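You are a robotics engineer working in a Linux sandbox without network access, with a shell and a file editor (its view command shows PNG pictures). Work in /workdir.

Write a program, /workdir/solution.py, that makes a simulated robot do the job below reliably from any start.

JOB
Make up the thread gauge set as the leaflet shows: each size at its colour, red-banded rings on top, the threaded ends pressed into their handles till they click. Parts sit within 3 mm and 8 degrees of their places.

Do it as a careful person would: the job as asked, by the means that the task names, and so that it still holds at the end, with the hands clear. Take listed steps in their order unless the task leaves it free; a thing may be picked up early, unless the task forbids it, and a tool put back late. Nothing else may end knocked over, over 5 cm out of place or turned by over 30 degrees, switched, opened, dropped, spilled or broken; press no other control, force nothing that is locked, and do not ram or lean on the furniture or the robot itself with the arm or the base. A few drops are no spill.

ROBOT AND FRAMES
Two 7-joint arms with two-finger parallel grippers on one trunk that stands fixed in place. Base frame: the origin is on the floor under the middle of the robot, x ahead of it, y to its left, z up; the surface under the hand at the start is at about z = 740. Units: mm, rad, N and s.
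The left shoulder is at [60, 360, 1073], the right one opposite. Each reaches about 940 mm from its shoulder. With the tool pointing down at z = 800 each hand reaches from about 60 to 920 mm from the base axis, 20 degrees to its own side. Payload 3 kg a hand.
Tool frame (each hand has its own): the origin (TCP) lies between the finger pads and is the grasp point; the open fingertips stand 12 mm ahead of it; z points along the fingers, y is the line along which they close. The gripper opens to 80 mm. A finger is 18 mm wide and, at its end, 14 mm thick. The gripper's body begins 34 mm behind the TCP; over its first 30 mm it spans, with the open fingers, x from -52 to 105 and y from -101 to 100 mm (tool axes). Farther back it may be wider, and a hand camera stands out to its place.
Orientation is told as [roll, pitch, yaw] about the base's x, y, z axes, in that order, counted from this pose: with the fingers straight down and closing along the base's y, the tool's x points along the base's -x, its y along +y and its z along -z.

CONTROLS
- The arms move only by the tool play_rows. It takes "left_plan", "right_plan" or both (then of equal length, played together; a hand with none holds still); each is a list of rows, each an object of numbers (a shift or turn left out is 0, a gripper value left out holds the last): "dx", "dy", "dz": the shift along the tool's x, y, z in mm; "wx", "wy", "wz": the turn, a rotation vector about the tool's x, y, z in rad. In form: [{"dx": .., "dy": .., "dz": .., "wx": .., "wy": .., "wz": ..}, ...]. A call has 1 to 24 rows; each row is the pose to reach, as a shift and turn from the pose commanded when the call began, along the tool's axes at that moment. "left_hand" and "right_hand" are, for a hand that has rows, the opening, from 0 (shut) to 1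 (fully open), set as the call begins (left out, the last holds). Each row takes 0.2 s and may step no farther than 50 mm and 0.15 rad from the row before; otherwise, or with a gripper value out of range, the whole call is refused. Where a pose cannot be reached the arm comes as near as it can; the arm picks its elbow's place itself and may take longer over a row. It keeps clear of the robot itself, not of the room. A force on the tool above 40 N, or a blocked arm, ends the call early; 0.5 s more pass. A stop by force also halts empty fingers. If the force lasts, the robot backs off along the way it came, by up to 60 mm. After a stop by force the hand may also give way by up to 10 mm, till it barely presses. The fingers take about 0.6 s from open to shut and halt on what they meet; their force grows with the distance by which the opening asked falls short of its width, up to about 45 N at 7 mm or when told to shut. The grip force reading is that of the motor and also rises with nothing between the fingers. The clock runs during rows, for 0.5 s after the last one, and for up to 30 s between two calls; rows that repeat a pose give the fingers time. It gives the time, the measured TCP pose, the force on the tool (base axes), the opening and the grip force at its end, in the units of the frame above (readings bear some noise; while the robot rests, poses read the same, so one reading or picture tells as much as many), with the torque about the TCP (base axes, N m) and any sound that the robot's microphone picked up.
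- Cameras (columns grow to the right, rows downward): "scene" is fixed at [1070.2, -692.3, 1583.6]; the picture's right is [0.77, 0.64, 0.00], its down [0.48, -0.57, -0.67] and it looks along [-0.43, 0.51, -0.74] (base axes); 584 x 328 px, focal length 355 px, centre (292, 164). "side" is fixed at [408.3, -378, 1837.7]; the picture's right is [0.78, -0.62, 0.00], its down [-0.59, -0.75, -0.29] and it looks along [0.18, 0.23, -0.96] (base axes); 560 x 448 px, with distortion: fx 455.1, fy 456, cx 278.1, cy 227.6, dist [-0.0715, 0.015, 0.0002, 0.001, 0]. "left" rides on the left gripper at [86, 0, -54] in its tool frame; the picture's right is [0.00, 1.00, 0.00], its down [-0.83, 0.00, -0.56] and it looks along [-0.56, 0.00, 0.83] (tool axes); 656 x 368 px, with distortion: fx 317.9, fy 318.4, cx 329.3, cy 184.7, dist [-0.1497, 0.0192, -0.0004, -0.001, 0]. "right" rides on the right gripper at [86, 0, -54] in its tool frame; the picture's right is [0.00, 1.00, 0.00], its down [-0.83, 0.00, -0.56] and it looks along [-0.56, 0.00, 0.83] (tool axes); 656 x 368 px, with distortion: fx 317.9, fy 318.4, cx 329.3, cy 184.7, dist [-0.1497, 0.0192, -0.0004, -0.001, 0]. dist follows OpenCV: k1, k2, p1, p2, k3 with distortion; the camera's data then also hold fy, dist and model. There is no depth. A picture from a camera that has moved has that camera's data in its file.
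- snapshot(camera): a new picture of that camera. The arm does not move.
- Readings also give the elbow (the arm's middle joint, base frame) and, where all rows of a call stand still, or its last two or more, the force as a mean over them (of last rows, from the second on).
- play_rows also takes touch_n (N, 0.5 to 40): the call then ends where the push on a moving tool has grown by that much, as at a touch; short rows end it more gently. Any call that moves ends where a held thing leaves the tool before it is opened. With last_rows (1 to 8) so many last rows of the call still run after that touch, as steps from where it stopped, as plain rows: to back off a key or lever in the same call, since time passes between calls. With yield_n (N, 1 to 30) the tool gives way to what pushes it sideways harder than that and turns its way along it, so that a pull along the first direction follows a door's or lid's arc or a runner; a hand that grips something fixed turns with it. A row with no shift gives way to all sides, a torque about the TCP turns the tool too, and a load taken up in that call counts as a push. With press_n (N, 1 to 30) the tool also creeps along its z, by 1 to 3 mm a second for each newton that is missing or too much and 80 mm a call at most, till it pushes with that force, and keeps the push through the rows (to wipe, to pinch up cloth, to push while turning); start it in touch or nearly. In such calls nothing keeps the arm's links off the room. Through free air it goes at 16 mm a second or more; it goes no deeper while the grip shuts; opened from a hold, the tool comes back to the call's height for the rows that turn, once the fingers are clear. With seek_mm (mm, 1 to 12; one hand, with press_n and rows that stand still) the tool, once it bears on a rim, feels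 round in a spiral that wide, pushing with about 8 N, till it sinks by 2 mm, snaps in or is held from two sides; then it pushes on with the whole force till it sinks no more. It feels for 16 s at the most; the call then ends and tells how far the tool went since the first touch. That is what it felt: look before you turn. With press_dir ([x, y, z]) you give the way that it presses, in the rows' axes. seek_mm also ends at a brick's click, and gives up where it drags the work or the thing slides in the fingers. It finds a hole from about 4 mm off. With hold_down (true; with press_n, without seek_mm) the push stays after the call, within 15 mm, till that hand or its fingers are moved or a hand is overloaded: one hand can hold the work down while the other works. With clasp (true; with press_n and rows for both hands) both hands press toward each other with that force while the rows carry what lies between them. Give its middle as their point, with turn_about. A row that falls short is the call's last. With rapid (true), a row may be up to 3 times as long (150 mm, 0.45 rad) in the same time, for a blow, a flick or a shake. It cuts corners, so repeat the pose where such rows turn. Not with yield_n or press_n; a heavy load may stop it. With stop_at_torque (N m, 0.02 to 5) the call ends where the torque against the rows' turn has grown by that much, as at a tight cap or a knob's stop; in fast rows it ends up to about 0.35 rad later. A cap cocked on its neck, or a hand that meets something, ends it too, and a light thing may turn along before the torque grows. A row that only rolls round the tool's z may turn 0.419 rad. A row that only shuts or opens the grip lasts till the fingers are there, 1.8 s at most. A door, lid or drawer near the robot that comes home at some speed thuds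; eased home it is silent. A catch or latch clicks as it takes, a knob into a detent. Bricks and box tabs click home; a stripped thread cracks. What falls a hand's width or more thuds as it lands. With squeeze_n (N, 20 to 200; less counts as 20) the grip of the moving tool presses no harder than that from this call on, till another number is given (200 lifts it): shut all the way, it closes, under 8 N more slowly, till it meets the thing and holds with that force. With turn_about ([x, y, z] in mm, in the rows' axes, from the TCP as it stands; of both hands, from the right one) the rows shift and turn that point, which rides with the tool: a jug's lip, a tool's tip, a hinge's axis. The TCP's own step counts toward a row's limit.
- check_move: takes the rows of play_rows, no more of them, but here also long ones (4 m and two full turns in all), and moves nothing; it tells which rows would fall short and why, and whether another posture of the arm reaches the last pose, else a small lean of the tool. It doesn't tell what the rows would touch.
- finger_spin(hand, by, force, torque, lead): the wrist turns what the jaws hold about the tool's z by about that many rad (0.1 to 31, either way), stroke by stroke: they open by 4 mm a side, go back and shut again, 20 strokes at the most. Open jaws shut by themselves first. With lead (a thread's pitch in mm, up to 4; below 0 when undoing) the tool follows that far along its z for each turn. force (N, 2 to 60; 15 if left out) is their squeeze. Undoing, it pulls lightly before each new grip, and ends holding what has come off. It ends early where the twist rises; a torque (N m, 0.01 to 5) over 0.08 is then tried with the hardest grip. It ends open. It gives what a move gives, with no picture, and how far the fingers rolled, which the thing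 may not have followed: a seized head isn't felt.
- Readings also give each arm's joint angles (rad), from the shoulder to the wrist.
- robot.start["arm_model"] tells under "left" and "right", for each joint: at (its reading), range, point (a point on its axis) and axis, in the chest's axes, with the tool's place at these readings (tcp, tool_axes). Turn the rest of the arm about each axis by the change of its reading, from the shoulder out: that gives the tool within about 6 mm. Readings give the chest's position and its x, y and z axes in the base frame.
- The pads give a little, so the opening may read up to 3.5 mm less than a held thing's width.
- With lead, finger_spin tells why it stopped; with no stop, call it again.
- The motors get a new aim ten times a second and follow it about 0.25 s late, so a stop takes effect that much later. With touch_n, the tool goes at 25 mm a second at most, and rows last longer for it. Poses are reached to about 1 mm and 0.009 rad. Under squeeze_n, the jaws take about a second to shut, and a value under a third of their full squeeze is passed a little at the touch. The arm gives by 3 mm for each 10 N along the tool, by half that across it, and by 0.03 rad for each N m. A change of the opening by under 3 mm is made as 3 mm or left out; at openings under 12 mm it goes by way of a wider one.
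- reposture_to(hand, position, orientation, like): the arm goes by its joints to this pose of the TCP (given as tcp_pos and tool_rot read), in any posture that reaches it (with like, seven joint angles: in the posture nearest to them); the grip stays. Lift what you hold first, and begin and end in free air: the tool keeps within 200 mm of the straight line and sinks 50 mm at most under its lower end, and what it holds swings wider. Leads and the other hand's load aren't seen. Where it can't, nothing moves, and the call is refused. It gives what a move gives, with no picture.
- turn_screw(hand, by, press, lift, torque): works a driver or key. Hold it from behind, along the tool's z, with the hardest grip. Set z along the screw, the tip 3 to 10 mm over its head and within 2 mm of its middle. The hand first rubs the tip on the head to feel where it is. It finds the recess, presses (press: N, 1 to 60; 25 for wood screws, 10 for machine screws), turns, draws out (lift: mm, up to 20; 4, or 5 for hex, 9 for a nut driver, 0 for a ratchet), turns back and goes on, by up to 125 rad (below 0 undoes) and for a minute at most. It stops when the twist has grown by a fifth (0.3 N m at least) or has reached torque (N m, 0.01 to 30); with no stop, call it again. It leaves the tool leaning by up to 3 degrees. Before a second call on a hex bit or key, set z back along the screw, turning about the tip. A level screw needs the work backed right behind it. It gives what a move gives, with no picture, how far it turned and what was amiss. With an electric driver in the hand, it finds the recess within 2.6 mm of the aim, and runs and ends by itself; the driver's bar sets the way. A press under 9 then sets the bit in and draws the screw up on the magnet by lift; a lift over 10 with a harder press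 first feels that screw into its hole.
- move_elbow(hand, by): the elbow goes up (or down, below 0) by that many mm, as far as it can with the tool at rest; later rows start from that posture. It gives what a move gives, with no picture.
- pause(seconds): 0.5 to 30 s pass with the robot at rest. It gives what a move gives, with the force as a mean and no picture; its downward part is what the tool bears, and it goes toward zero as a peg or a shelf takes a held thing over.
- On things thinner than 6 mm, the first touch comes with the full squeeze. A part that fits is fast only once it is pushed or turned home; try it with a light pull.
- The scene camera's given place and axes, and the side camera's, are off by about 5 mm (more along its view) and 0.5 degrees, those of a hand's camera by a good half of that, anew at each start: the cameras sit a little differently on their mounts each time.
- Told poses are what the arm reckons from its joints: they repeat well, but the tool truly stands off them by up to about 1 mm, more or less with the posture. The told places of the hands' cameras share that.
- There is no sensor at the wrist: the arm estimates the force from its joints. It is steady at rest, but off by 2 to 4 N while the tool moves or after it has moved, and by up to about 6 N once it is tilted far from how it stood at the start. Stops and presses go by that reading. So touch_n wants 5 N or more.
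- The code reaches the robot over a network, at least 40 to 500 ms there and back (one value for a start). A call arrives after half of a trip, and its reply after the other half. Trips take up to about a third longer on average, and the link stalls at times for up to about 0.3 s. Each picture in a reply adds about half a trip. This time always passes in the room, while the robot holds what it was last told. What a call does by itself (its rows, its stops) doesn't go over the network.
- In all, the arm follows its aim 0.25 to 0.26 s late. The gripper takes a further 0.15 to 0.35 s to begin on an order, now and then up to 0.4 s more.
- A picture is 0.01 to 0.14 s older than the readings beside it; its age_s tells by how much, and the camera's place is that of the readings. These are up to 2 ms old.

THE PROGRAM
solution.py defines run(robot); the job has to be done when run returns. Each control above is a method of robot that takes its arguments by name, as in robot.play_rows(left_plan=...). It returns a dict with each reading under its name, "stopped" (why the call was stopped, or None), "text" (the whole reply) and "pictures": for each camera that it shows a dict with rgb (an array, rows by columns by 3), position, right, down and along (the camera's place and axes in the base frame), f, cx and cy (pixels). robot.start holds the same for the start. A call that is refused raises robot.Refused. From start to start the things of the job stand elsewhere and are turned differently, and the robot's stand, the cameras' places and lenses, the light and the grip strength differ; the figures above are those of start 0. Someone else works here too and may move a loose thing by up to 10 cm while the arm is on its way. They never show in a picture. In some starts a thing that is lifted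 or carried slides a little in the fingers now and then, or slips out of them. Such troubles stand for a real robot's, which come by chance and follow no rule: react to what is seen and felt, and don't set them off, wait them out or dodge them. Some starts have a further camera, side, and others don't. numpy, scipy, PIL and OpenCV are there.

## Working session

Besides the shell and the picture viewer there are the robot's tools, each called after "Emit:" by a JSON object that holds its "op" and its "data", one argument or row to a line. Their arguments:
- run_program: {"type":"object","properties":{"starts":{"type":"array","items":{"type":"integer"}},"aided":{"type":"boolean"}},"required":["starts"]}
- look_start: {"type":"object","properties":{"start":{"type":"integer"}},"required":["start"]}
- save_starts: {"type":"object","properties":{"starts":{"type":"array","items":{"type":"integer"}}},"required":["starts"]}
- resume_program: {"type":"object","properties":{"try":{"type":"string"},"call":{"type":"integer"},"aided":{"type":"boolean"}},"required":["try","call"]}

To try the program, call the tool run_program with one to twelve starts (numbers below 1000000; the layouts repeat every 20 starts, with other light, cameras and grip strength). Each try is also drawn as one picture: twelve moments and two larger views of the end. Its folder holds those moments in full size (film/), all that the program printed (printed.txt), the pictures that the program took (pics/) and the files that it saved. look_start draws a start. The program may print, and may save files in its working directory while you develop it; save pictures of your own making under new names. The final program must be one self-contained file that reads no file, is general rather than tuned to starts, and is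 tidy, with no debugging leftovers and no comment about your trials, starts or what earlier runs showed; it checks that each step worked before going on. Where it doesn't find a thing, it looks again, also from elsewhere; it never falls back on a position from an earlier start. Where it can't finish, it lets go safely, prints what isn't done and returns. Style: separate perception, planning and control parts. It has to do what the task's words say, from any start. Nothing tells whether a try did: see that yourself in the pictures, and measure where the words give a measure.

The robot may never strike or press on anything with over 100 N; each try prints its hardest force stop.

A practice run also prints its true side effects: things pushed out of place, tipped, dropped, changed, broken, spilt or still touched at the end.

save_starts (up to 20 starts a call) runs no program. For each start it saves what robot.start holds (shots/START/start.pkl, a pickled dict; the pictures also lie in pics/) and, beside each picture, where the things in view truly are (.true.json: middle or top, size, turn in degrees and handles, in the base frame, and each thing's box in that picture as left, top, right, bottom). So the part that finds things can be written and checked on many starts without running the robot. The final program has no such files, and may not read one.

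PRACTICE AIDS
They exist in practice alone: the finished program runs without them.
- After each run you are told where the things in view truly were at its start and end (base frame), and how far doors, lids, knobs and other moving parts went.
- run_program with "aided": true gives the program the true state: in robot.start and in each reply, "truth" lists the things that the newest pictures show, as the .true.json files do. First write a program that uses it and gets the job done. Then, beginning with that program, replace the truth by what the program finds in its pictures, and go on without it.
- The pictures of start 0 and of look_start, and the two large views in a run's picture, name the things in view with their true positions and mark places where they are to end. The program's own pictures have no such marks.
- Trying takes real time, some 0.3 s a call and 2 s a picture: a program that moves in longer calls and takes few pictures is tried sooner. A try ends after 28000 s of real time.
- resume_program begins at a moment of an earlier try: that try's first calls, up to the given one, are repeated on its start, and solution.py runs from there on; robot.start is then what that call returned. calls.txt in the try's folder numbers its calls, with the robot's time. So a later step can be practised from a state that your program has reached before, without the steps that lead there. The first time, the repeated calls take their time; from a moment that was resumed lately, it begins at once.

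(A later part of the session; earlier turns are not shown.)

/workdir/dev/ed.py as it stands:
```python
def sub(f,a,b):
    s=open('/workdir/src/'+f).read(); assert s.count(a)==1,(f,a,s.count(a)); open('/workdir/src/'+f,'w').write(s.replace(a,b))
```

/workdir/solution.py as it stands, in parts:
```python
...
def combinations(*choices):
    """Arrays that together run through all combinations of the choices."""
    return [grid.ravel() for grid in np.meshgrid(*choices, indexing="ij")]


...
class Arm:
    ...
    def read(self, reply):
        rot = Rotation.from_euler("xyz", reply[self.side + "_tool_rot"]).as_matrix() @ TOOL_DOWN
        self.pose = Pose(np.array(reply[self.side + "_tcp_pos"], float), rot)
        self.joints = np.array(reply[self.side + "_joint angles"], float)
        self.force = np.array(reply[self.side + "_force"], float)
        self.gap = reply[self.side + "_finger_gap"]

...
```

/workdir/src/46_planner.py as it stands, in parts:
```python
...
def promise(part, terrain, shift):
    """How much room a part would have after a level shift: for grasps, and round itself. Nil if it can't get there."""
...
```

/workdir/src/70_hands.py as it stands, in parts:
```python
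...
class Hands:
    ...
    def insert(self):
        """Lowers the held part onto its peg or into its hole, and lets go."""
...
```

```bash
cd /workdir && grep -n "def best_stroke" -B40 -A60 src/46_planner.py | head -170; grep -n "def draw_out" -A45 src/*.py
```

```text
123-        puts = put_costs(arm, self.grasps[chosen], rests, self.others)
124-        away = np.linalg.norm(rests.pos - self.part.pose.pos, axis=1) / 500
125-        return self.transfers(arm, chosen, rests, 0.5 * (costs[:, None] + puts) + onward + away + self.DETOUR, False)
126-
127-    def plans(self, arms, to_seat=True):
128-        """Ways to move the part, best first; to its seat only if that is asked for and it isn't face down."""
129-        to_seat = to_seat and not is_face_down(self.part.pose)
130-        side = self.scene.stand.local(self.part.pose.pos)[1]
131-        arms, found = sorted(arms, key=lambda arm: -arm.chain.sign * side), []
132-        for arm in arms if to_seat else ():
133-            found += self.direct(arm)
134-            if any(plan.cost < self.GOOD_ENOUGH for plan in found):
135-                return sorted(found, key=lambda plan: plan.cost)
136-        rests = resting_places(self.part, self.part.pose, self.others, self.scene.stand)
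137-        onward = np.min([self.onward_costs(arm, rests) for arm in arms], 0) if to_seat else 0.0
138-        found += [plan for arm in arms for plan in self.aside(arm, rests, onward)]
139-        return sorted(found, key=lambda plan: plan.cost)
140-
141-
142-@dataclass
143-class Stroke:
144-    """A pose of the shut fingers on top of a lying part, and the shift by which they draw it along."""
145-
146-    arm: object
147-    tool: Pose
148-    shift: np.ndarray
149-
150-
151-def promise(part, terrain, shift):
152-    """How much room a part would have after a level shift: for grasps, and round itself. Nil if it can't get there."""
153-    skin = np.concatenate([piece.skin(4) for piece in part.pieces if piece.high - piece.low > 1])
154-    skin = skin[skin @ part.pose.rot[2] > -1]
155-    way = stacked([part.pose.shifted(share * shift) for share in (0.25, 0.5, 0.75, 1)])
156-    if not terrain.room(way, 0.7 * skin + 0.3 * skin[:, 2:] * UP).all():
157-        return 0.0
158-    grasps = grasps_of(part, part.pose)
159-    costs = grasps.costs + terrain.finger_cost(way[-1] * grasps.tools, grasps.widths + 7)
160-    return 1 + terrain.room(way[-1:], skin)[0] + 40 / costs.min()
161-
162-
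163:def best_stroke(scene, arms, part):
164-    """How a lying part that no grasp fits can be drawn into the open, or None.
165-
166-    It slides along its axis. Across it, it rolls as far under the fingertips as on its floor, and has to stay under them.
167-    """
168-    terrain, along = Terrain(scene, part), unit(part.pose.rot[:, 2] * [1, 1, 0])
169-    across = np.cross(UP, along)
170-    flips, pitches, offsets, spots = combinations([-1, 1], np.radians([0, -12, 12, -22, 22, -30, 30]), [0, -2, 2, -4, 4], [7, -1, 15])
171-    rots = turn(pitches[:, None] * along) @ frame(-UP, flips[:, None] * across)
172-    onward = flips[:, None] * rots[:, :, 0]
173-    tips = part.pose.world(spots[:, None] * UP) - part.width / 2 * rots[:, :, 2] + offsets[:, None] * onward
174-    tools = Pose(tips - fingertip_drop(0.0) * rots[:, :, 2], rots)
175-    reach = np.array([reach_cost(arm, terrain, tools) for arm in arms])
176-    starts = reach.min(0) + terrain.finger_cost(tools, 0.0) + 5 * np.abs(pitches) + 0.2 * np.abs(offsets) + 0.2 * np.abs(spots - 7)
177-    strokes = {}
178-    for slide, roll in zip(*combinations([0, -22, 22], [0, -3, 3, -6, 6, -10, 10])):
179-        shifts = slide * along + roll * (across + onward)
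180-        ends = tools.shifted(shifts)
181-        costs = starts + terrain.finger_cost(ends, 0.0) + terrain.palm_cost(ends) + np.where(np.abs(offsets + roll) > 6, np.inf, 0)
182-        i = costs.argmin()
183-        if (slide or roll) and np.isfinite(costs[i]) and (worth := promise(part, terrain, slide * along + roll * across)):
184-            strokes[0.2 * costs[i] - worth] = Stroke(arms[reach[:, i].argmin()], tools[i], shifts[i] * [1, 1, 0])
185-    return strokes[min(strokes)] if strokes else None
186-
187-
188-def open_spots(terrain, stand):
189-    """On either side of the stand, the point of the mat and the point of the table that are farthest from all else."""
190-    heights, spots = terrain.maps[0][::4, ::4], []
191-    cells = np.dstack([*(4 * np.indices(heights.shape) + terrain.corner[:, None, None]), heights])
192-    x, y, _ = np.moveaxis(stand.local(cells), -1, 0)
193-    for side in (-1, 1):
194-        usable = (x > -205) & (x < 130) & (side * y > 0) & (side * y < 540)
195-        rooms = [4 * ndimage.distance_transform_edt(usable & (np.abs(heights - floor) < 0.1)) for floor in (MAT_Z, TABLE_Z)]
196-        room = rooms[0] if rooms[0].max() > 50 else np.maximum(*rooms)
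197-        spots.append(cells.reshape(-1, 3)[room.argmax()])
198-    return spots
199-
200-
201-def resting_places(part, like, terrain, stand):
202-    """Poses in which a part may be set down on the most open spots, the same way up as in another pose."""
203-    rots = turn_z(np.radians(np.arange(0, 360, 30))) @ levelled(like)
204-    height = (part.width if is_lying(like) else part.length) / 2
205-    return stacked([Pose(spot + height * UP, rot) for spot in open_spots(terrain, stand) for rot in rots])
206-
207-
208-def places_to_lay(scene, part, plan):
209-    """Poses, best first, in which a held part can be set down on a free spot, the way up that it was taken."""
210-    terrain = Terrain(scene, part)
211-    rests = resting_places(part, plan.source, terrain, scene.stand)
212-    grasps = Grasps(stacked([plan.grasp]), np.array([plan.width]), np.zeros(1))
213-    away = np.linalg.norm(rests.pos - plan.arm.pose.pos, axis=1) / 200
214-    return [rests[i] for i in np.argsort(np.minimum(put_costs(plan.arm, grasps, rests, terrain)[0], 99) + away)]
215-
216-
217-def meeting(giver, taker, ring, grasp):
218-    """The pose in the air at which a ring can change hands, and the taker's grasp, crosswise from its top."""
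219-    rolls, sides = combinations(np.radians(np.arange(0, 360, 30)), [-1, 1])
220-    rings = Pose(np.tile([500.0, 0, 1030], (len(rolls), 1)), frame([0, taker.chain.sign, 0], UP) @ turn_z(rolls))
221-    height = fingertip_drop(0.0) + 1.5 - ring.length / 2
222-    grasps = Pose(np.tile(height * UP, (len(rolls), 1)), frame(-UP, sides[:, None] * grasp.rot[:, 1]))
223-    strains = sum(arm.chain.solve(tools.pos, tools.rot)[1] for arm, tools in ((giver, rings * grasp), (taker, rings * grasps)))
src/70_hands.py:148:    def draw_out(self, stroke):
src/70_hands.py-149-        """Draws a lying part along under the shut fingers, which press on it lightly."""
src/70_hands.py-150-        arm = stroke.arm
src/70_hands.py-151-        self.park(self.rig.other(arm))
src/70_hands.py-152-        if not self.travel(arm, hover_over(Terrain(self.scene), stroke.tool, 0, 25), 0):
src/70_hands.py-153-            raise Setback("the arm didn't get above it")
src/70_hands.py-154-        self.lower(arm, stroke.tool)
src/70_hands.py-155-        self.rig.press(arm, 7)
src/70_hands.py-156-        self.rig.press(arm, 7, 12, stroke.shift)
src/70_hands.py-157-        self.rig.move(arm, arm.pose.shifted(6 * UP), step=1.5)
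src/70_hands.py-158-        self.withdraw(arm)
src/70_hands.py-159-
src/70_hands.py-160-    # ---- putting
src/70_hands.py-161-
src/70_hands.py-162-    def carry(self, target, least):
src/70_hands.py-163-        """Brings the held part above a target."""
src/70_hands.py-164-        hold, terrain = self.hold, Terrain(self.scene)
src/70_hands.py-165-        load = hold.grasp.local(np.concatenate([piece.skin(5) for piece in hold.part.pieces if piece.high - piece.low > 1]))
src/70_hands.py-166-        load = np.r_[load, load + 8 * unit(-UP @ (target * hold.grasp).rot)]
src/70_hands.py-167-        arrived = self.travel(hold.plan.arm, hover_over(terrain, target * hold.grasp, hold.width, least, load), load=load, terrain=terrain)
src/70_hands.py-168-        self.check_hold()
src/70_hands.py-169-        return arrived
src/70_hands.py-170-
src/70_hands.py-171-    def release(self):
src/70_hands.py-172-        hold, arm, self.hold = self.hold, self.hold.plan.arm, None
src/70_hands.py-173-        hold.part.put(arm.pose * hold.grasp.inverse())
src/70_hands.py-174-        self.rig.grip(arm, hold.width + 2 * RELEASE_PLAY + 1)
src/70_hands.py-175-        self.withdraw(arm)
src/70_hands.py-176-
src/70_hands.py-177-    def set_down(self, targets):
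src/70_hands.py-178-        """Lays the held part on the first of some free spots that the arm gets to, or else right below the hand."""
src/70_hands.py-179-        arm = self.hold.plan.arm
src/70_hands.py-180-        target = next((target for target in targets if self.carry(target, 20)), None)
src/70_hands.py-181-        goal = target * self.hold.grasp if target else Pose(np.r_[arm.pose.pos[:2], TABLE_Z], arm.pose.rot)
src/70_hands.py-182-        if self.lower(arm, goal) > 2.5:
src/70_hands.py-183-            self.rig.press(arm, 7)
src/70_hands.py-184-        self.release()
src/70_hands.py-185-
src/70_hands.py-186-    def lay_down(self, first=()):
src/70_hands.py-187-        """Sets the held part aside, if there is one."""
src/70_hands.py-188-        if self.hold:
src/70_hands.py-189-            self.set_down([*first, *places_to_lay(self.scene, self.hold.part, self.hold.plan)[:3]])
src/70_hands.py-190-
src/70_hands.py-191-    def turn_over(self):
src/70_hands.py-192-        """Passes a ring that is held by its underside to the other hand, which lays it down face up."""
src/70_hands.py-193-        hold, giver = self.hold, self.hold.plan.arm
```

```bash
cd /workdir && python3 - <<'E'
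import sys; sys.path.insert(0,'dev')
from ed import sub
f='src/46_planner.py'
sub(f,'''    """How a lying part that no grasp fits can be drawn into the open, or None.

    It slides along its axis. Across it, it rolls as far under the fingertips as on its floor, and has to stay under them.
    """''','''    """How a lying part that no grasp fits can be rolled into the open, or None.

    It rolls as far under the fingertips as on its floor, and has to stay under them.
    """''')
sub(f,'''    for slide, roll in zip(*combinations([0, -22, 22], [0, -3, 3, -6, 6, -10, 10])):
        shifts = slide * along + roll * (across + onward)''','''    for roll in (-3, 3, -6, 6, -10, 10):
        shifts = roll * (across + onward)''')
sub(f,'''        if (slide or roll) and np.isfinite(costs[i]) and (worth := promise(part, terrain, slide * along + roll * across)):''','''        if np.isfinite(costs[i]) and (worth := promise(part, terrain, roll * across)):''')
sub(f,'''and the shift by which they draw it along."""''','''and the shift by which they roll it along."""''')
sub('src/70_hands.py','"""Draws a lying part along under the shut fingers, which press on it lightly."""','"""Rolls a lying part along under the shut fingers, which press on it lightly."""')
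E
./build.sh final && python3 dev/unused.py; python3 -c "import ast;ast.parse(open('solution.py').read())"; wc solution.py; grep -n "def make_room" -A40 src/*.py | cut -d- -f3- ; cp -r src v/src_ctx9a; cp solution.py v/ctx9a.py
```

```text
['__mul__', '__add__']
undefined set()
long []
  2400  14098 120294 solution.py
src/80_job.py:140:    def make_room(self, part):
        """Draws a part into the open, digs it out from among the seated parts, or sets one of its loose neighbours aside."""
        near, on_stand = self.scene.neighbours(part, 130), self.scene.is_on_stand(part)
        may_draw = not part.is_ring and is_lying(part.pose) and (part.setbacks % 2 or not (near or on_stand))
        if may_draw and (stroke := best_stroke(self.scene, self.rig.arms, part)):
            self.hands.draw_out(stroke)
        elif on_stand:
            while (seated := self.scene.liftable(part)) and not Mover(self.scene, part).plans(self.rig.arms, False):
                self.set_aside(seated[0])
            self.set_aside(part)
        elif near:
            self.set_aside(near[part.setbacks // 2 % len(near)])

    def put_in_place(self, part):
        self.rig.clicked = False
        self.locate(part)
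        if not self.scene.is_seated(part):
            try:
                self.bring_to_seat(part)
            except NoRoom:
                self.make_room(part)
                raise
        if part.kind == "end":
            if not self.rig.clicked and not self.sits_well(part):
                raise Setback("it doesn't stand in its handle")
            self.hands.press_home(part)
        if not self.sits_well(part):
            raise Setback("it doesn't sit right")
        part.placed, part.views = True, []

    # ---- the order of the work

    def next_part(self):
        """The part to do next: of the earliest stage, and lying ones first, as they need room at the stand."""
        def can_go_on(part):
            below = self.scene.below(part)
            return part.setbacks < self.MOST_SETBACKS and (below is None or below.placed)

        def rank(part):
            stands, stage = part.pose is None or is_upright(part.pose), KINDS.index(part.kind)
            return stage, not self.scene.is_on_stand(part), part.setbacks // 2, stands, part.index * (-1) ** stage
Traceback (most recent call last):
  File "<stdin>", line 4, in <module>
  File "/workdir/dev/ed.py", line 2, in sub
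    s=open('/workdir/src/'+f).read(); assert s.count(a)==1,(f,a,s.count(a)); open('/workdir/src/'+f,'w').write(s.replace(a,b))
      ~~~~^^^^^^^^^^^^^^^^^^^
FileNotFoundError: [Errno 2] No such file or directory: '/workdir/src/src/46_planner.py'
```

```bash
cd /workdir && python3 - <<'E'
import sys; sys.path.insert(0,'dev')
from ed import sub
f='46_planner.py'
s=open('src/'+f).read()
if 'for slide, roll' in s:
    sub(f,'''    """How a lying part that no grasp fits can be drawn into the open, or None.

    It slides along its axis. Across it, it rolls as far under the fingertips as on its floor, and has to stay under them.
    """''','''    """How a lying part that no grasp fits can be rolled into the open, or None.

    It rolls as far under the fingertips as on its floor, and has to stay under them.
    """''')
    sub(f,'''    for slide, roll in zip(*combinations([0, -22, 22], [0, -3, 3, -6, 6, -10, 10])):
        shifts = slide * along + roll * (across + onward)''','''    for roll in (-3, 3, -6, 6, -10, 10):
        shifts = roll * (across + onward)''')
    sub(f,'''        if (slide or roll) and np.isfinite(costs[i]) and (worth := promise(part, terrain, slide * along + roll * across)):''','''        if np.isfinite(costs[i]) and (worth := promise(part, terrain, roll * across)):''')
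    sub(f,'''and the shift by which they draw it along."""''','''and the shift by which they roll it along."""''')
    sub('70_hands.py','"""Draws a lying part along under the shut fingers, which press on it lightly."""','"""Rolls a lying part along under the shut fingers, which press on it lightly."""')
    sub('80_job.py','"""Draws a part into the open, digs','"""Rolls a part into the open, digs')
E
./build.sh final && python3 dev/unused.py; python3 -c "import ast;ast.parse(open('solution.py').read())"; wc solution.py; grep -n "def best_stroke" -A24 solution.py; rm -rf v/src_ctx9a; cp -r src v/src_ctx9a; cp solution.py v/ctx9a.py
```

```text
['__add__', '__mul__']
undefined set()
long []
  2400  14074 120162 solution.py
1635:def best_stroke(scene, arms, part):
1636-    """How a lying part that no grasp fits can be rolled into the open, or None.
1637-
1638-    It rolls as far under the fingertips as on its floor, and has to stay under them.
1639-    """
1640-    terrain, along = Terrain(scene, part), unit(part.pose.rot[:, 2] * [1, 1, 0])
1641-    across = np.cross(UP, along)
1642-    flips, pitches, offsets, spots = combinations([-1, 1], np.radians([0, -12, 12, -22, 22, -30, 30]), [0, -2, 2, -4, 4], [7, -1, 15])
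1643-    rots = turn(pitches[:, None] * along) @ frame(-UP, flips[:, None] * across)
1644-    onward = flips[:, None] * rots[:, :, 0]
1645-    tips = part.pose.world(spots[:, None] * UP) - part.width / 2 * rots[:, :, 2] + offsets[:, None] * onward
1646-    tools = Pose(tips - fingertip_drop(0.0) * rots[:, :, 2], rots)
1647-    reach = np.array([reach_cost(arm, terrain, tools) for arm in arms])
1648-    starts = reach.min(0) + terrain.finger_cost(tools, 0.0) + 5 * np.abs(pitches) + 0.2 * np.abs(offsets) + 0.2 * np.abs(spots - 7)
1649-    strokes = {}
1650-    for roll in (-3, 3, -6, 6, -10, 10):
1651-        shifts = roll * (across + onward)
1652-        ends = tools.shifted(shifts)
1653-        costs = starts + terrain.finger_cost(ends, 0.0) + terrain.palm_cost(ends) + np.where(np.abs(offsets + roll) > 6, np.inf, 0)
1654-        i = costs.argmin()
1655-        if np.isfinite(costs[i]) and (worth := promise(part, terrain, roll * across)):
1656-            strokes[0.2 * costs[i] - worth] = Stroke(arms[reach[:, i].argmin()], tools[i], shifts[i] * [1, 1, 0])
1657-    return strokes[min(strokes)] if strokes else None
1658-
1659-
```

Emit:
{"op": "run_program", "data": {
  "starts": [61,63,65,68,72,107],
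  "aided": false
}}

```text
start 61: the program ran to its end; ended at 910 s after 485 calls; force stops 0; side effects: none; picture: runs/031_start61/film.png
truly, at the start (base frame, mm): twelve millimetre go ring middle [365.0, 125.0, 753.0], turned 95.0 degrees; twelve millimetre no-go ring middle [518.0, 303.0, 757.0], turned -90.0 degrees; yellow plug gauge handle middle [605.0, 290.0, 791.0], turned -90.0 degrees; sixteen millimetre go ring middle [552.0, 213.0, 760.0], turned 22.0 degrees; sixteen millimetre no-go ring middle [432.0, 303.0, 758.0], turned -90.0 degrees; green plug gauge handle middle [604.0, 130.0, 789.0], turned -173.0 degrees; twenty millimetre go ring middle [356.0, -177.0, 755.0], turned 161.0 degrees; twenty millimetre no-go ring middle [450.0, -266.0, 758.0], turned 98.0 degrees; blue plug gauge handle middle [613.0, -301.0, 789.0], turned 89.0 degrees; twenty-four millimetre go ring middle [518.0, -185.0, 762.0], turned -90.0 degrees; twenty-four millimetre no-go ring middle [375.0, -279.0, 757.0], turned -2.0 degrees; purple plug gauge handle middle [685.0, -207.0, 754.0], turned 87.0 degrees; twelve millimetre go end middle [570.0, 318.0, 758.0], turned -146.0 degrees; sixteen millimetre go end middle [367.0, 364.0, 748.0], turned 170.0 degrees; twenty millimetre go end middle [562.0, -384.0, 762.0], turned -105.0 degrees; twenty-four millimetre go end middle [292.0, -351.0, 752.0], turned -176.0 degrees
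truly, at the end (base frame, mm): twelve millimetre go ring middle [493.0, 128.0, 785.0], turned 97.0 degrees; twelve millimetre no-go ring middle [493.0, 128.0, 797.0], turned -90.0 degrees; yellow plug gauge handle middle [553.0, 128.0, 800.0], turned -90.0 degrees; sixteen millimetre go ring middle [493.0, 65.0, 786.0], turned 22.0 degrees; sixteen millimetre no-go ring middle [492.0, 65.0, 800.0], turned -91.0 degrees; green plug gauge handle middle [553.0, 66.0, 800.0], turned -149.0 degrees; twenty millimetre go ring middle [492.0, -6.0, 787.0], turned 159.0 degrees; twenty millimetre no-go ring middle [492.0, -6.0, 802.0], turned 97.0 degrees; blue plug gauge handle middle [553.0, -5.0, 800.0], turned 90.0 degrees; twenty-four millimetre go ring middle [493.0, -83.0, 788.0], turned -90.0 degrees; twenty-four millimetre no-go ring middle [492.0, -84.0, 805.0], turned 14.0 degrees; purple plug gauge handle middle [553.0, -84.0, 800.0], turned 150.0 degrees; twelve millimetre go end middle [553.0, 128.0, 842.0], turned 101.0 degrees; sixteen millimetre go end middle [553.0, 66.0, 843.0], turned 134.0 degrees; twenty millimetre go end middle [553.0, -5.0, 844.0], turned 131.0 degrees; twenty-four millimetre go end middle [553.0, -84.0, 845.0], turned 64.0 degrees
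M16 handle: it slipped out of the fingers.
The set is made up.

start 63: the program ran to its end; ended at 1014 s after 456 calls; force stops 0; side effects: none; picture: runs/031_start63/film.png
truly, at the start (base frame, mm): twelve millimetre go ring middle [415.0, 257.0, 753.0], turned 16.0 degrees; twelve millimetre no-go ring middle [591.0, 305.0, 757.0], turned -13.0 degrees; yellow plug gauge handle middle [655.0, 290.0, 791.0], turned -90.0 degrees; sixteen millimetre go ring middle [568.0, 215.0, 760.0], turned -90.0 degrees; sixteen millimetre no-go ring middle [482.0, 303.0, 758.0], turned -90.0 degrees; green plug gauge handle middle [714.0, 157.0, 750.0], turned -158.0 degrees; twenty millimetre go ring middle [499.0, -206.0, 761.0], turned -178.0 degrees; twenty millimetre no-go ring middle [551.0, -291.0, 758.0], turned -155.0 degrees; blue plug gauge handle middle [646.0, -317.0, 789.0], turned -66.0 degrees; twenty-four millimetre go ring middle [568.0, -185.0, 762.0], turned -90.0 degrees; twenty-four millimetre no-go ring middle [452.0, -313.0, 759.0], turned -23.0 degrees; purple plug gauge handle middle [683.0, -156.0, 789.0], turned -72.0 degrees; twelve millimetre go end middle [547.0, 353.0, 758.0], turned 163.0 degrees; sixteen millimetre go end middle [527.0, 443.0, 748.0], turned -136.0 degrees; twenty millimetre go end middle [573.0, -360.0, 762.0], turned -179.0 degrees; twenty-four millimetre go end middle [520.0, -350.0, 776.0], turned -90.0 degrees
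truly, at the end (base frame, mm): twelve millimetre go ring middle [543.0, 128.0, 785.0], turned 16.0 degrees; twelve millimetre no-go ring middle [543.0, 127.0, 797.0], turned -57.0 degrees; yellow plug gauge handle middle [603.0, 127.0, 800.0], turned -90.0 degrees; sixteen millimetre go ring middle [543.0, 64.0, 786.0], turned -86.0 degrees; sixteen millimetre no-go ring middle [543.0, 65.0, 800.0], turned -89.0 degrees; green plug gauge handle middle [603.0, 64.0, 800.0], turned -149.0 degrees; twenty millimetre go ring middle [543.0, -6.0, 787.0], turned -178.0 degrees; twenty millimetre no-go ring middle [542.0, -6.0, 802.0], turned -155.0 degrees; blue plug gauge handle middle [603.0, -7.0, 800.0], turned -88.0 degrees; twenty-four millimetre go ring middle [543.0, -84.0, 788.0], turned -91.0 degrees; twenty-four millimetre no-go ring middle [543.0, -84.0, 805.0], turned -22.0 degrees; purple plug gauge handle middle [603.0, -84.0, 800.0], turned -90.0 degrees; twelve millimetre go end middle [603.0, 127.0, 842.0], turned 50.0 degrees; sixteen millimetre go end middle [603.0, 64.0, 843.0], turned -118.0 degrees; twenty millimetre go end middle [603.0, -7.0, 844.0], turned -12.0 degrees; twenty-four millimetre go end middle [603.0, -84.0, 845.0], turned -90.0 degrees
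M16 handle: it slipped out of the fingers.
M20 end: it slipped out of the fingers.
The set is made up.

start 65: the program ran to its end; ended at 828 s after 410 calls; force stops 0; side effects: none; picture: runs/031_start65/film.png
truly, at the start (base frame, mm): twelve millimetre go ring middle [391.0, 119.0, 759.0], turned 31.0 degrees; twelve millimetre no-go ring middle [486.0, 281.0, 757.0], turned -72.0 degrees; yellow plug gauge handle middle [605.0, 290.0, 791.0], turned -90.0 degrees; sixteen millimetre go ring middle [518.0, 215.0, 760.0], turned -90.0 degrees; sixteen millimetre no-go ring middle [421.0, 272.0, 758.0], turned 100.0 degrees; green plug gauge handle middle [628.0, 131.0, 789.0], turned 34.0 degrees; twenty millimetre go ring middle [348.0, -239.0, 749.0], turned -43.0 degrees; twenty millimetre no-go ring middle [516.0, -285.0, 758.0], turned 3.0 degrees; blue plug gauge handle middle [632.0, -317.0, 789.0], turned 30.0 degrees; twenty-four millimetre go ring middle [518.0, -185.0, 762.0], turned -90.0 degrees; twenty-four millimetre no-go ring middle [432.0, -273.0, 759.0], turned -90.0 degrees; purple plug gauge handle middle [607.0, -107.0, 766.0], turned 100.0 degrees; twelve millimetre go end middle [523.0, 391.0, 758.0], turned 121.0 degrees; sixteen millimetre go end middle [433.0, 342.0, 760.0], turned 157.0 degrees; twenty millimetre go end middle [590.0, -360.0, 762.0], turned -54.0 degrees; twenty-four millimetre go end middle [423.0, -355.0, 764.0], turned 75.0 degrees
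truly, at the end (base frame, mm): twelve millimetre go ring middle [493.0, 128.0, 785.0], turned 31.0 degrees; twelve millimetre no-go ring middle [493.0, 128.0, 797.0], turned -71.0 degrees; yellow plug gauge handle middle [553.0, 128.0, 800.0], turned -90.0 degrees; sixteen millimetre go ring middle [493.0, 64.0, 786.0], turned -90.0 degrees; sixteen millimetre no-go ring middle [493.0, 64.0, 800.0], turned 100.0 degrees; green plug gauge handle middle [553.0, 65.0, 800.0], turned 30.0 degrees; twenty millimetre go ring middle [492.0, -6.0, 787.0], turned -27.0 degrees; twenty millimetre no-go ring middle [492.0, -6.0, 802.0], turned 4.0 degrees; blue plug gauge handle middle [553.0, -6.0, 800.0], turned 30.0 degrees; twenty-four millimetre go ring middle [493.0, -84.0, 788.0], turned -91.0 degrees; twenty-four millimetre no-go ring middle [493.0, -85.0, 805.0], turned -90.0 degrees; purple plug gauge handle middle [553.0, -85.0, 800.0], turned 90.0 degrees; twelve millimetre go end middle [553.0, 128.0, 842.0], turned 48.0 degrees; sixteen millimetre go end middle [553.0, 65.0, 843.0], turned 34.0 degrees; twenty millimetre go end middle [553.0, -6.0, 844.0], turned -3.0 degrees; twenty-four millimetre go end middle [553.0, -85.0, 845.0], turned -47.0 degrees
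The set is made up.

start 68: the program ran to its end; ended at 897 s after 441 calls; force stops 0; side effects: none; picture: runs/031_start68/film.png
truly, at the start (base frame, mm): twelve millimetre go ring middle [395.0, 22.0, 747.0], turned -35.0 degrees; twelve millimetre no-go ring middle [571.0, 133.0, 757.0], turned 28.0 degrees; yellow plug gauge handle middle [655.0, 140.0, 791.0], turned -90.0 degrees; sixteen millimetre go ring middle [568.0, 65.0, 760.0], turned -90.0 degrees; sixteen millimetre no-go ring middle [427.0, 159.0, 757.0], turned -93.0 degrees; green plug gauge handle middle [625.0, 72.0, 789.0], turned -52.0 degrees; twenty millimetre go ring middle [398.0, -283.0, 749.0], turned -127.0 degrees; twenty millimetre no-go ring middle [542.0, -426.0, 758.0], turned 67.0 degrees; blue plug gauge handle middle [655.0, -410.0, 791.0], turned -90.0 degrees; twenty-four millimetre go ring middle [568.0, -335.0, 762.0], turned -90.0 degrees; twenty-four millimetre no-go ring middle [411.0, -432.0, 754.0], turned -147.0 degrees; purple plug gauge handle middle [655.0, -340.0, 791.0], turned -90.0 degrees; twelve millimetre go end middle [583.0, 231.0, 758.0], turned 1.0 degrees; sixteen millimetre go end middle [492.0, 236.0, 760.0], turned -25.0 degrees; twenty millimetre go end middle [562.0, -484.0, 762.0], turned 3.0 degrees; twenty-four millimetre go end middle [478.0, -502.0, 764.0], turned 172.0 degrees
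truly, at the end (base frame, mm): twelve millimetre go ring middle [542.0, -23.0, 785.0], turned -35.0 degrees; twelve millimetre no-go ring middle [542.0, -23.0, 797.0], turned 28.0 degrees; yellow plug gauge handle middle [602.0, -23.0, 800.0], turned -90.0 degrees; sixteen millimetre go ring middle [543.0, -86.0, 786.0], turned -90.0 degrees; sixteen millimetre no-go ring middle [542.0, -86.0, 800.0], turned -110.0 degrees; green plug gauge handle middle [602.0, -86.0, 800.0], turned -30.0 degrees; twenty millimetre go ring middle [542.0, -156.0, 787.0], turned -127.0 degrees; twenty millimetre no-go ring middle [542.0, -156.0, 802.0], turned 67.0 degrees; blue plug gauge handle middle [602.0, -157.0, 800.0], turned -90.0 degrees; twenty-four millimetre go ring middle [543.0, -234.0, 788.0], turned -90.0 degrees; twenty-four millimetre no-go ring middle [542.0, -234.0, 805.0], turned -150.0 degrees; purple plug gauge handle middle [603.0, -234.0, 800.0], turned -90.0 degrees; twelve millimetre go end middle [602.0, -23.0, 842.0], turned 71.0 degrees; sixteen millimetre go end middle [602.0, -86.0, 843.0], turned 176.0 degrees; twenty millimetre go end middle [602.0, -157.0, 844.0], turned -175.0 degrees; twenty-four millimetre go end middle [603.0, -234.0, 845.0], turned 91.0 degrees
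M16 handle: it slipped out of the fingers.
The set is made up.

start 72: the program ran to its end; ended at 813 s after 422 calls; force stops 1, the hardest at 40 N; side effects: none; picture: runs/031_start72/film.png
truly, at the start (base frame, mm): twelve millimetre go ring middle [444.0, 292.0, 759.0], turned -8.0 degrees; twelve millimetre no-go ring middle [512.0, 331.0, 757.0], turned -91.0 degrees; yellow plug gauge handle middle [605.0, 340.0, 791.0], turned -90.0 degrees; sixteen millimetre go ring middle [518.0, 265.0, 760.0], turned -90.0 degrees; sixteen millimetre no-go ring middle [432.0, 353.0, 758.0], turned -90.0 degrees; green plug gauge handle middle [613.0, 227.0, 789.0], turned 111.0 degrees; twenty millimetre go ring middle [404.0, -135.0, 761.0], turned -21.0 degrees; twenty millimetre no-go ring middle [518.0, -223.0, 758.0], turned -90.0 degrees; blue plug gauge handle middle [686.0, -282.0, 752.0], turned -146.0 degrees; twenty-four millimetre go ring middle [518.0, -135.0, 762.0], turned -90.0 degrees; twenty-four millimetre no-go ring middle [373.0, -232.0, 757.0], turned -66.0 degrees; purple plug gauge handle middle [678.0, -92.0, 754.0], turned 1.0 degrees; twelve millimetre go end middle [517.0, 422.0, 758.0], turned -174.0 degrees; sixteen millimetre go end middle [482.0, 394.0, 760.0], turned -71.0 degrees; twenty millimetre go end middle [555.0, -300.0, 775.0], turned -90.0 degrees; twenty-four millimetre go end middle [432.0, -333.0, 764.0], turned -110.0 degrees
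truly, at the end (base frame, mm): twelve millimetre go ring middle [493.0, 178.0, 785.0], turned -7.0 degrees; twelve millimetre no-go ring middle [493.0, 178.0, 797.0], turned -90.0 degrees; yellow plug gauge handle middle [553.0, 178.0, 800.0], turned -90.0 degrees; sixteen millimetre go ring middle [493.0, 115.0, 786.0], turned -74.0 degrees; sixteen millimetre no-go ring middle [492.0, 115.0, 800.0], turned -89.0 degrees; green plug gauge handle middle [553.0, 115.0, 800.0], turned 90.0 degrees; twenty millimetre go ring middle [493.0, 44.0, 787.0], turned -21.0 degrees; twenty millimetre no-go ring middle [493.0, 44.0, 802.0], turned -91.0 degrees; blue plug gauge handle middle [553.0, 44.0, 800.0], turned 89.0 degrees; twenty-four millimetre go ring middle [493.0, -34.0, 788.0], turned -90.0 degrees; twenty-four millimetre no-go ring middle [492.0, -34.0, 805.0], turned -49.0 degrees; purple plug gauge handle middle [553.0, -34.0, 800.0], turned 150.0 degrees; twelve millimetre go end middle [553.0, 178.0, 842.0], turned 42.0 degrees; sixteen millimetre go end middle [553.0, 115.0, 843.0], turned 62.0 degrees; twenty millimetre go end middle [553.0, 44.0, 844.0], turned -91.0 degrees; twenty-four millimetre go end middle [553.0, -34.0, 845.0], turned -73.0 degrees
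The set is made up.

start 107: the program ran to its end; ended at 846 s after 452 calls; force stops 0; side effects: none; picture: runs/031_start107/film.png
truly, at the start (base frame, mm): twelve millimetre go ring middle [282.0, 180.0, 747.0], turned -52.0 degrees; twelve millimetre no-go ring middle [490.0, 257.0, 757.0], turned -4.0 degrees; yellow plug gauge handle middle [555.0, 240.0, 791.0], turned -90.0 degrees; sixteen millimetre go ring middle [468.0, 165.0, 760.0], turned -90.0 degrees; sixteen millimetre no-go ring middle [402.0, 239.0, 758.0], turned -17.0 degrees; green plug gauge handle middle [561.0, 110.0, 789.0], turned -21.0 degrees; twenty millimetre go ring middle [305.0, -167.0, 755.0], turned 165.0 degrees; twenty millimetre no-go ring middle [468.0, -323.0, 758.0], turned -90.0 degrees; blue plug gauge handle middle [535.0, -354.0, 789.0], turned -95.0 degrees; twenty-four millimetre go ring middle [468.0, -235.0, 762.0], turned -90.0 degrees; twenty-four millimetre no-go ring middle [326.0, -314.0, 758.0], turned 28.0 degrees; purple plug gauge handle middle [534.0, -275.0, 790.0], turned 59.0 degrees; twelve millimetre go end middle [465.0, 323.0, 758.0], turned -168.0 degrees; sixteen millimetre go end middle [405.0, 303.0, 760.0], turned -129.0 degrees; twenty millimetre go end middle [476.0, -415.0, 762.0], turned 11.0 degrees; twenty-four millimetre go end middle [372.0, -424.0, 764.0], turned 26.0 degrees
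truly, at the end (base frame, mm): twelve millimetre go ring middle [442.0, 78.0, 785.0], turned -53.0 degrees; twelve millimetre no-go ring middle [442.0, 78.0, 797.0], turned -4.0 degrees; yellow plug gauge handle middle [503.0, 78.0, 800.0], turned -90.0 degrees; sixteen millimetre go ring middle [442.0, 15.0, 786.0], turned -106.0 degrees; sixteen millimetre no-go ring middle [442.0, 15.0, 800.0], turned -16.0 degrees; green plug gauge handle middle [503.0, 15.0, 800.0], turned -30.0 degrees; twenty millimetre go ring middle [442.0, -55.0, 787.0], turned -112.0 degrees; twenty millimetre no-go ring middle [442.0, -56.0, 802.0], turned -90.0 degrees; blue plug gauge handle middle [503.0, -55.0, 800.0], turned -90.0 degrees; twenty-four millimetre go ring middle [442.0, -134.0, 788.0], turned -90.0 degrees; twenty-four millimetre no-go ring middle [442.0, -134.0, 805.0], turned 42.0 degrees; purple plug gauge handle middle [502.0, -134.0, 800.0], turned 30.0 degrees; twelve millimetre go end middle [503.0, 78.0, 842.0], turned 33.0 degrees; sixteen millimetre go end middle [503.0, 15.0, 843.0], turned 90.0 degrees; twenty millimetre go end middle [503.0, -55.0, 844.0], turned 113.0 degrees; twenty-four millimetre go end middle [502.0, -134.0, 845.0], turned 34.0 degrees
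M16 handle: it slipped out of the fingers.
The set is made up.
```

```bash
cd /workdir && cmp solution.py v/ctx9a.py && echo same
```

```text
same
```

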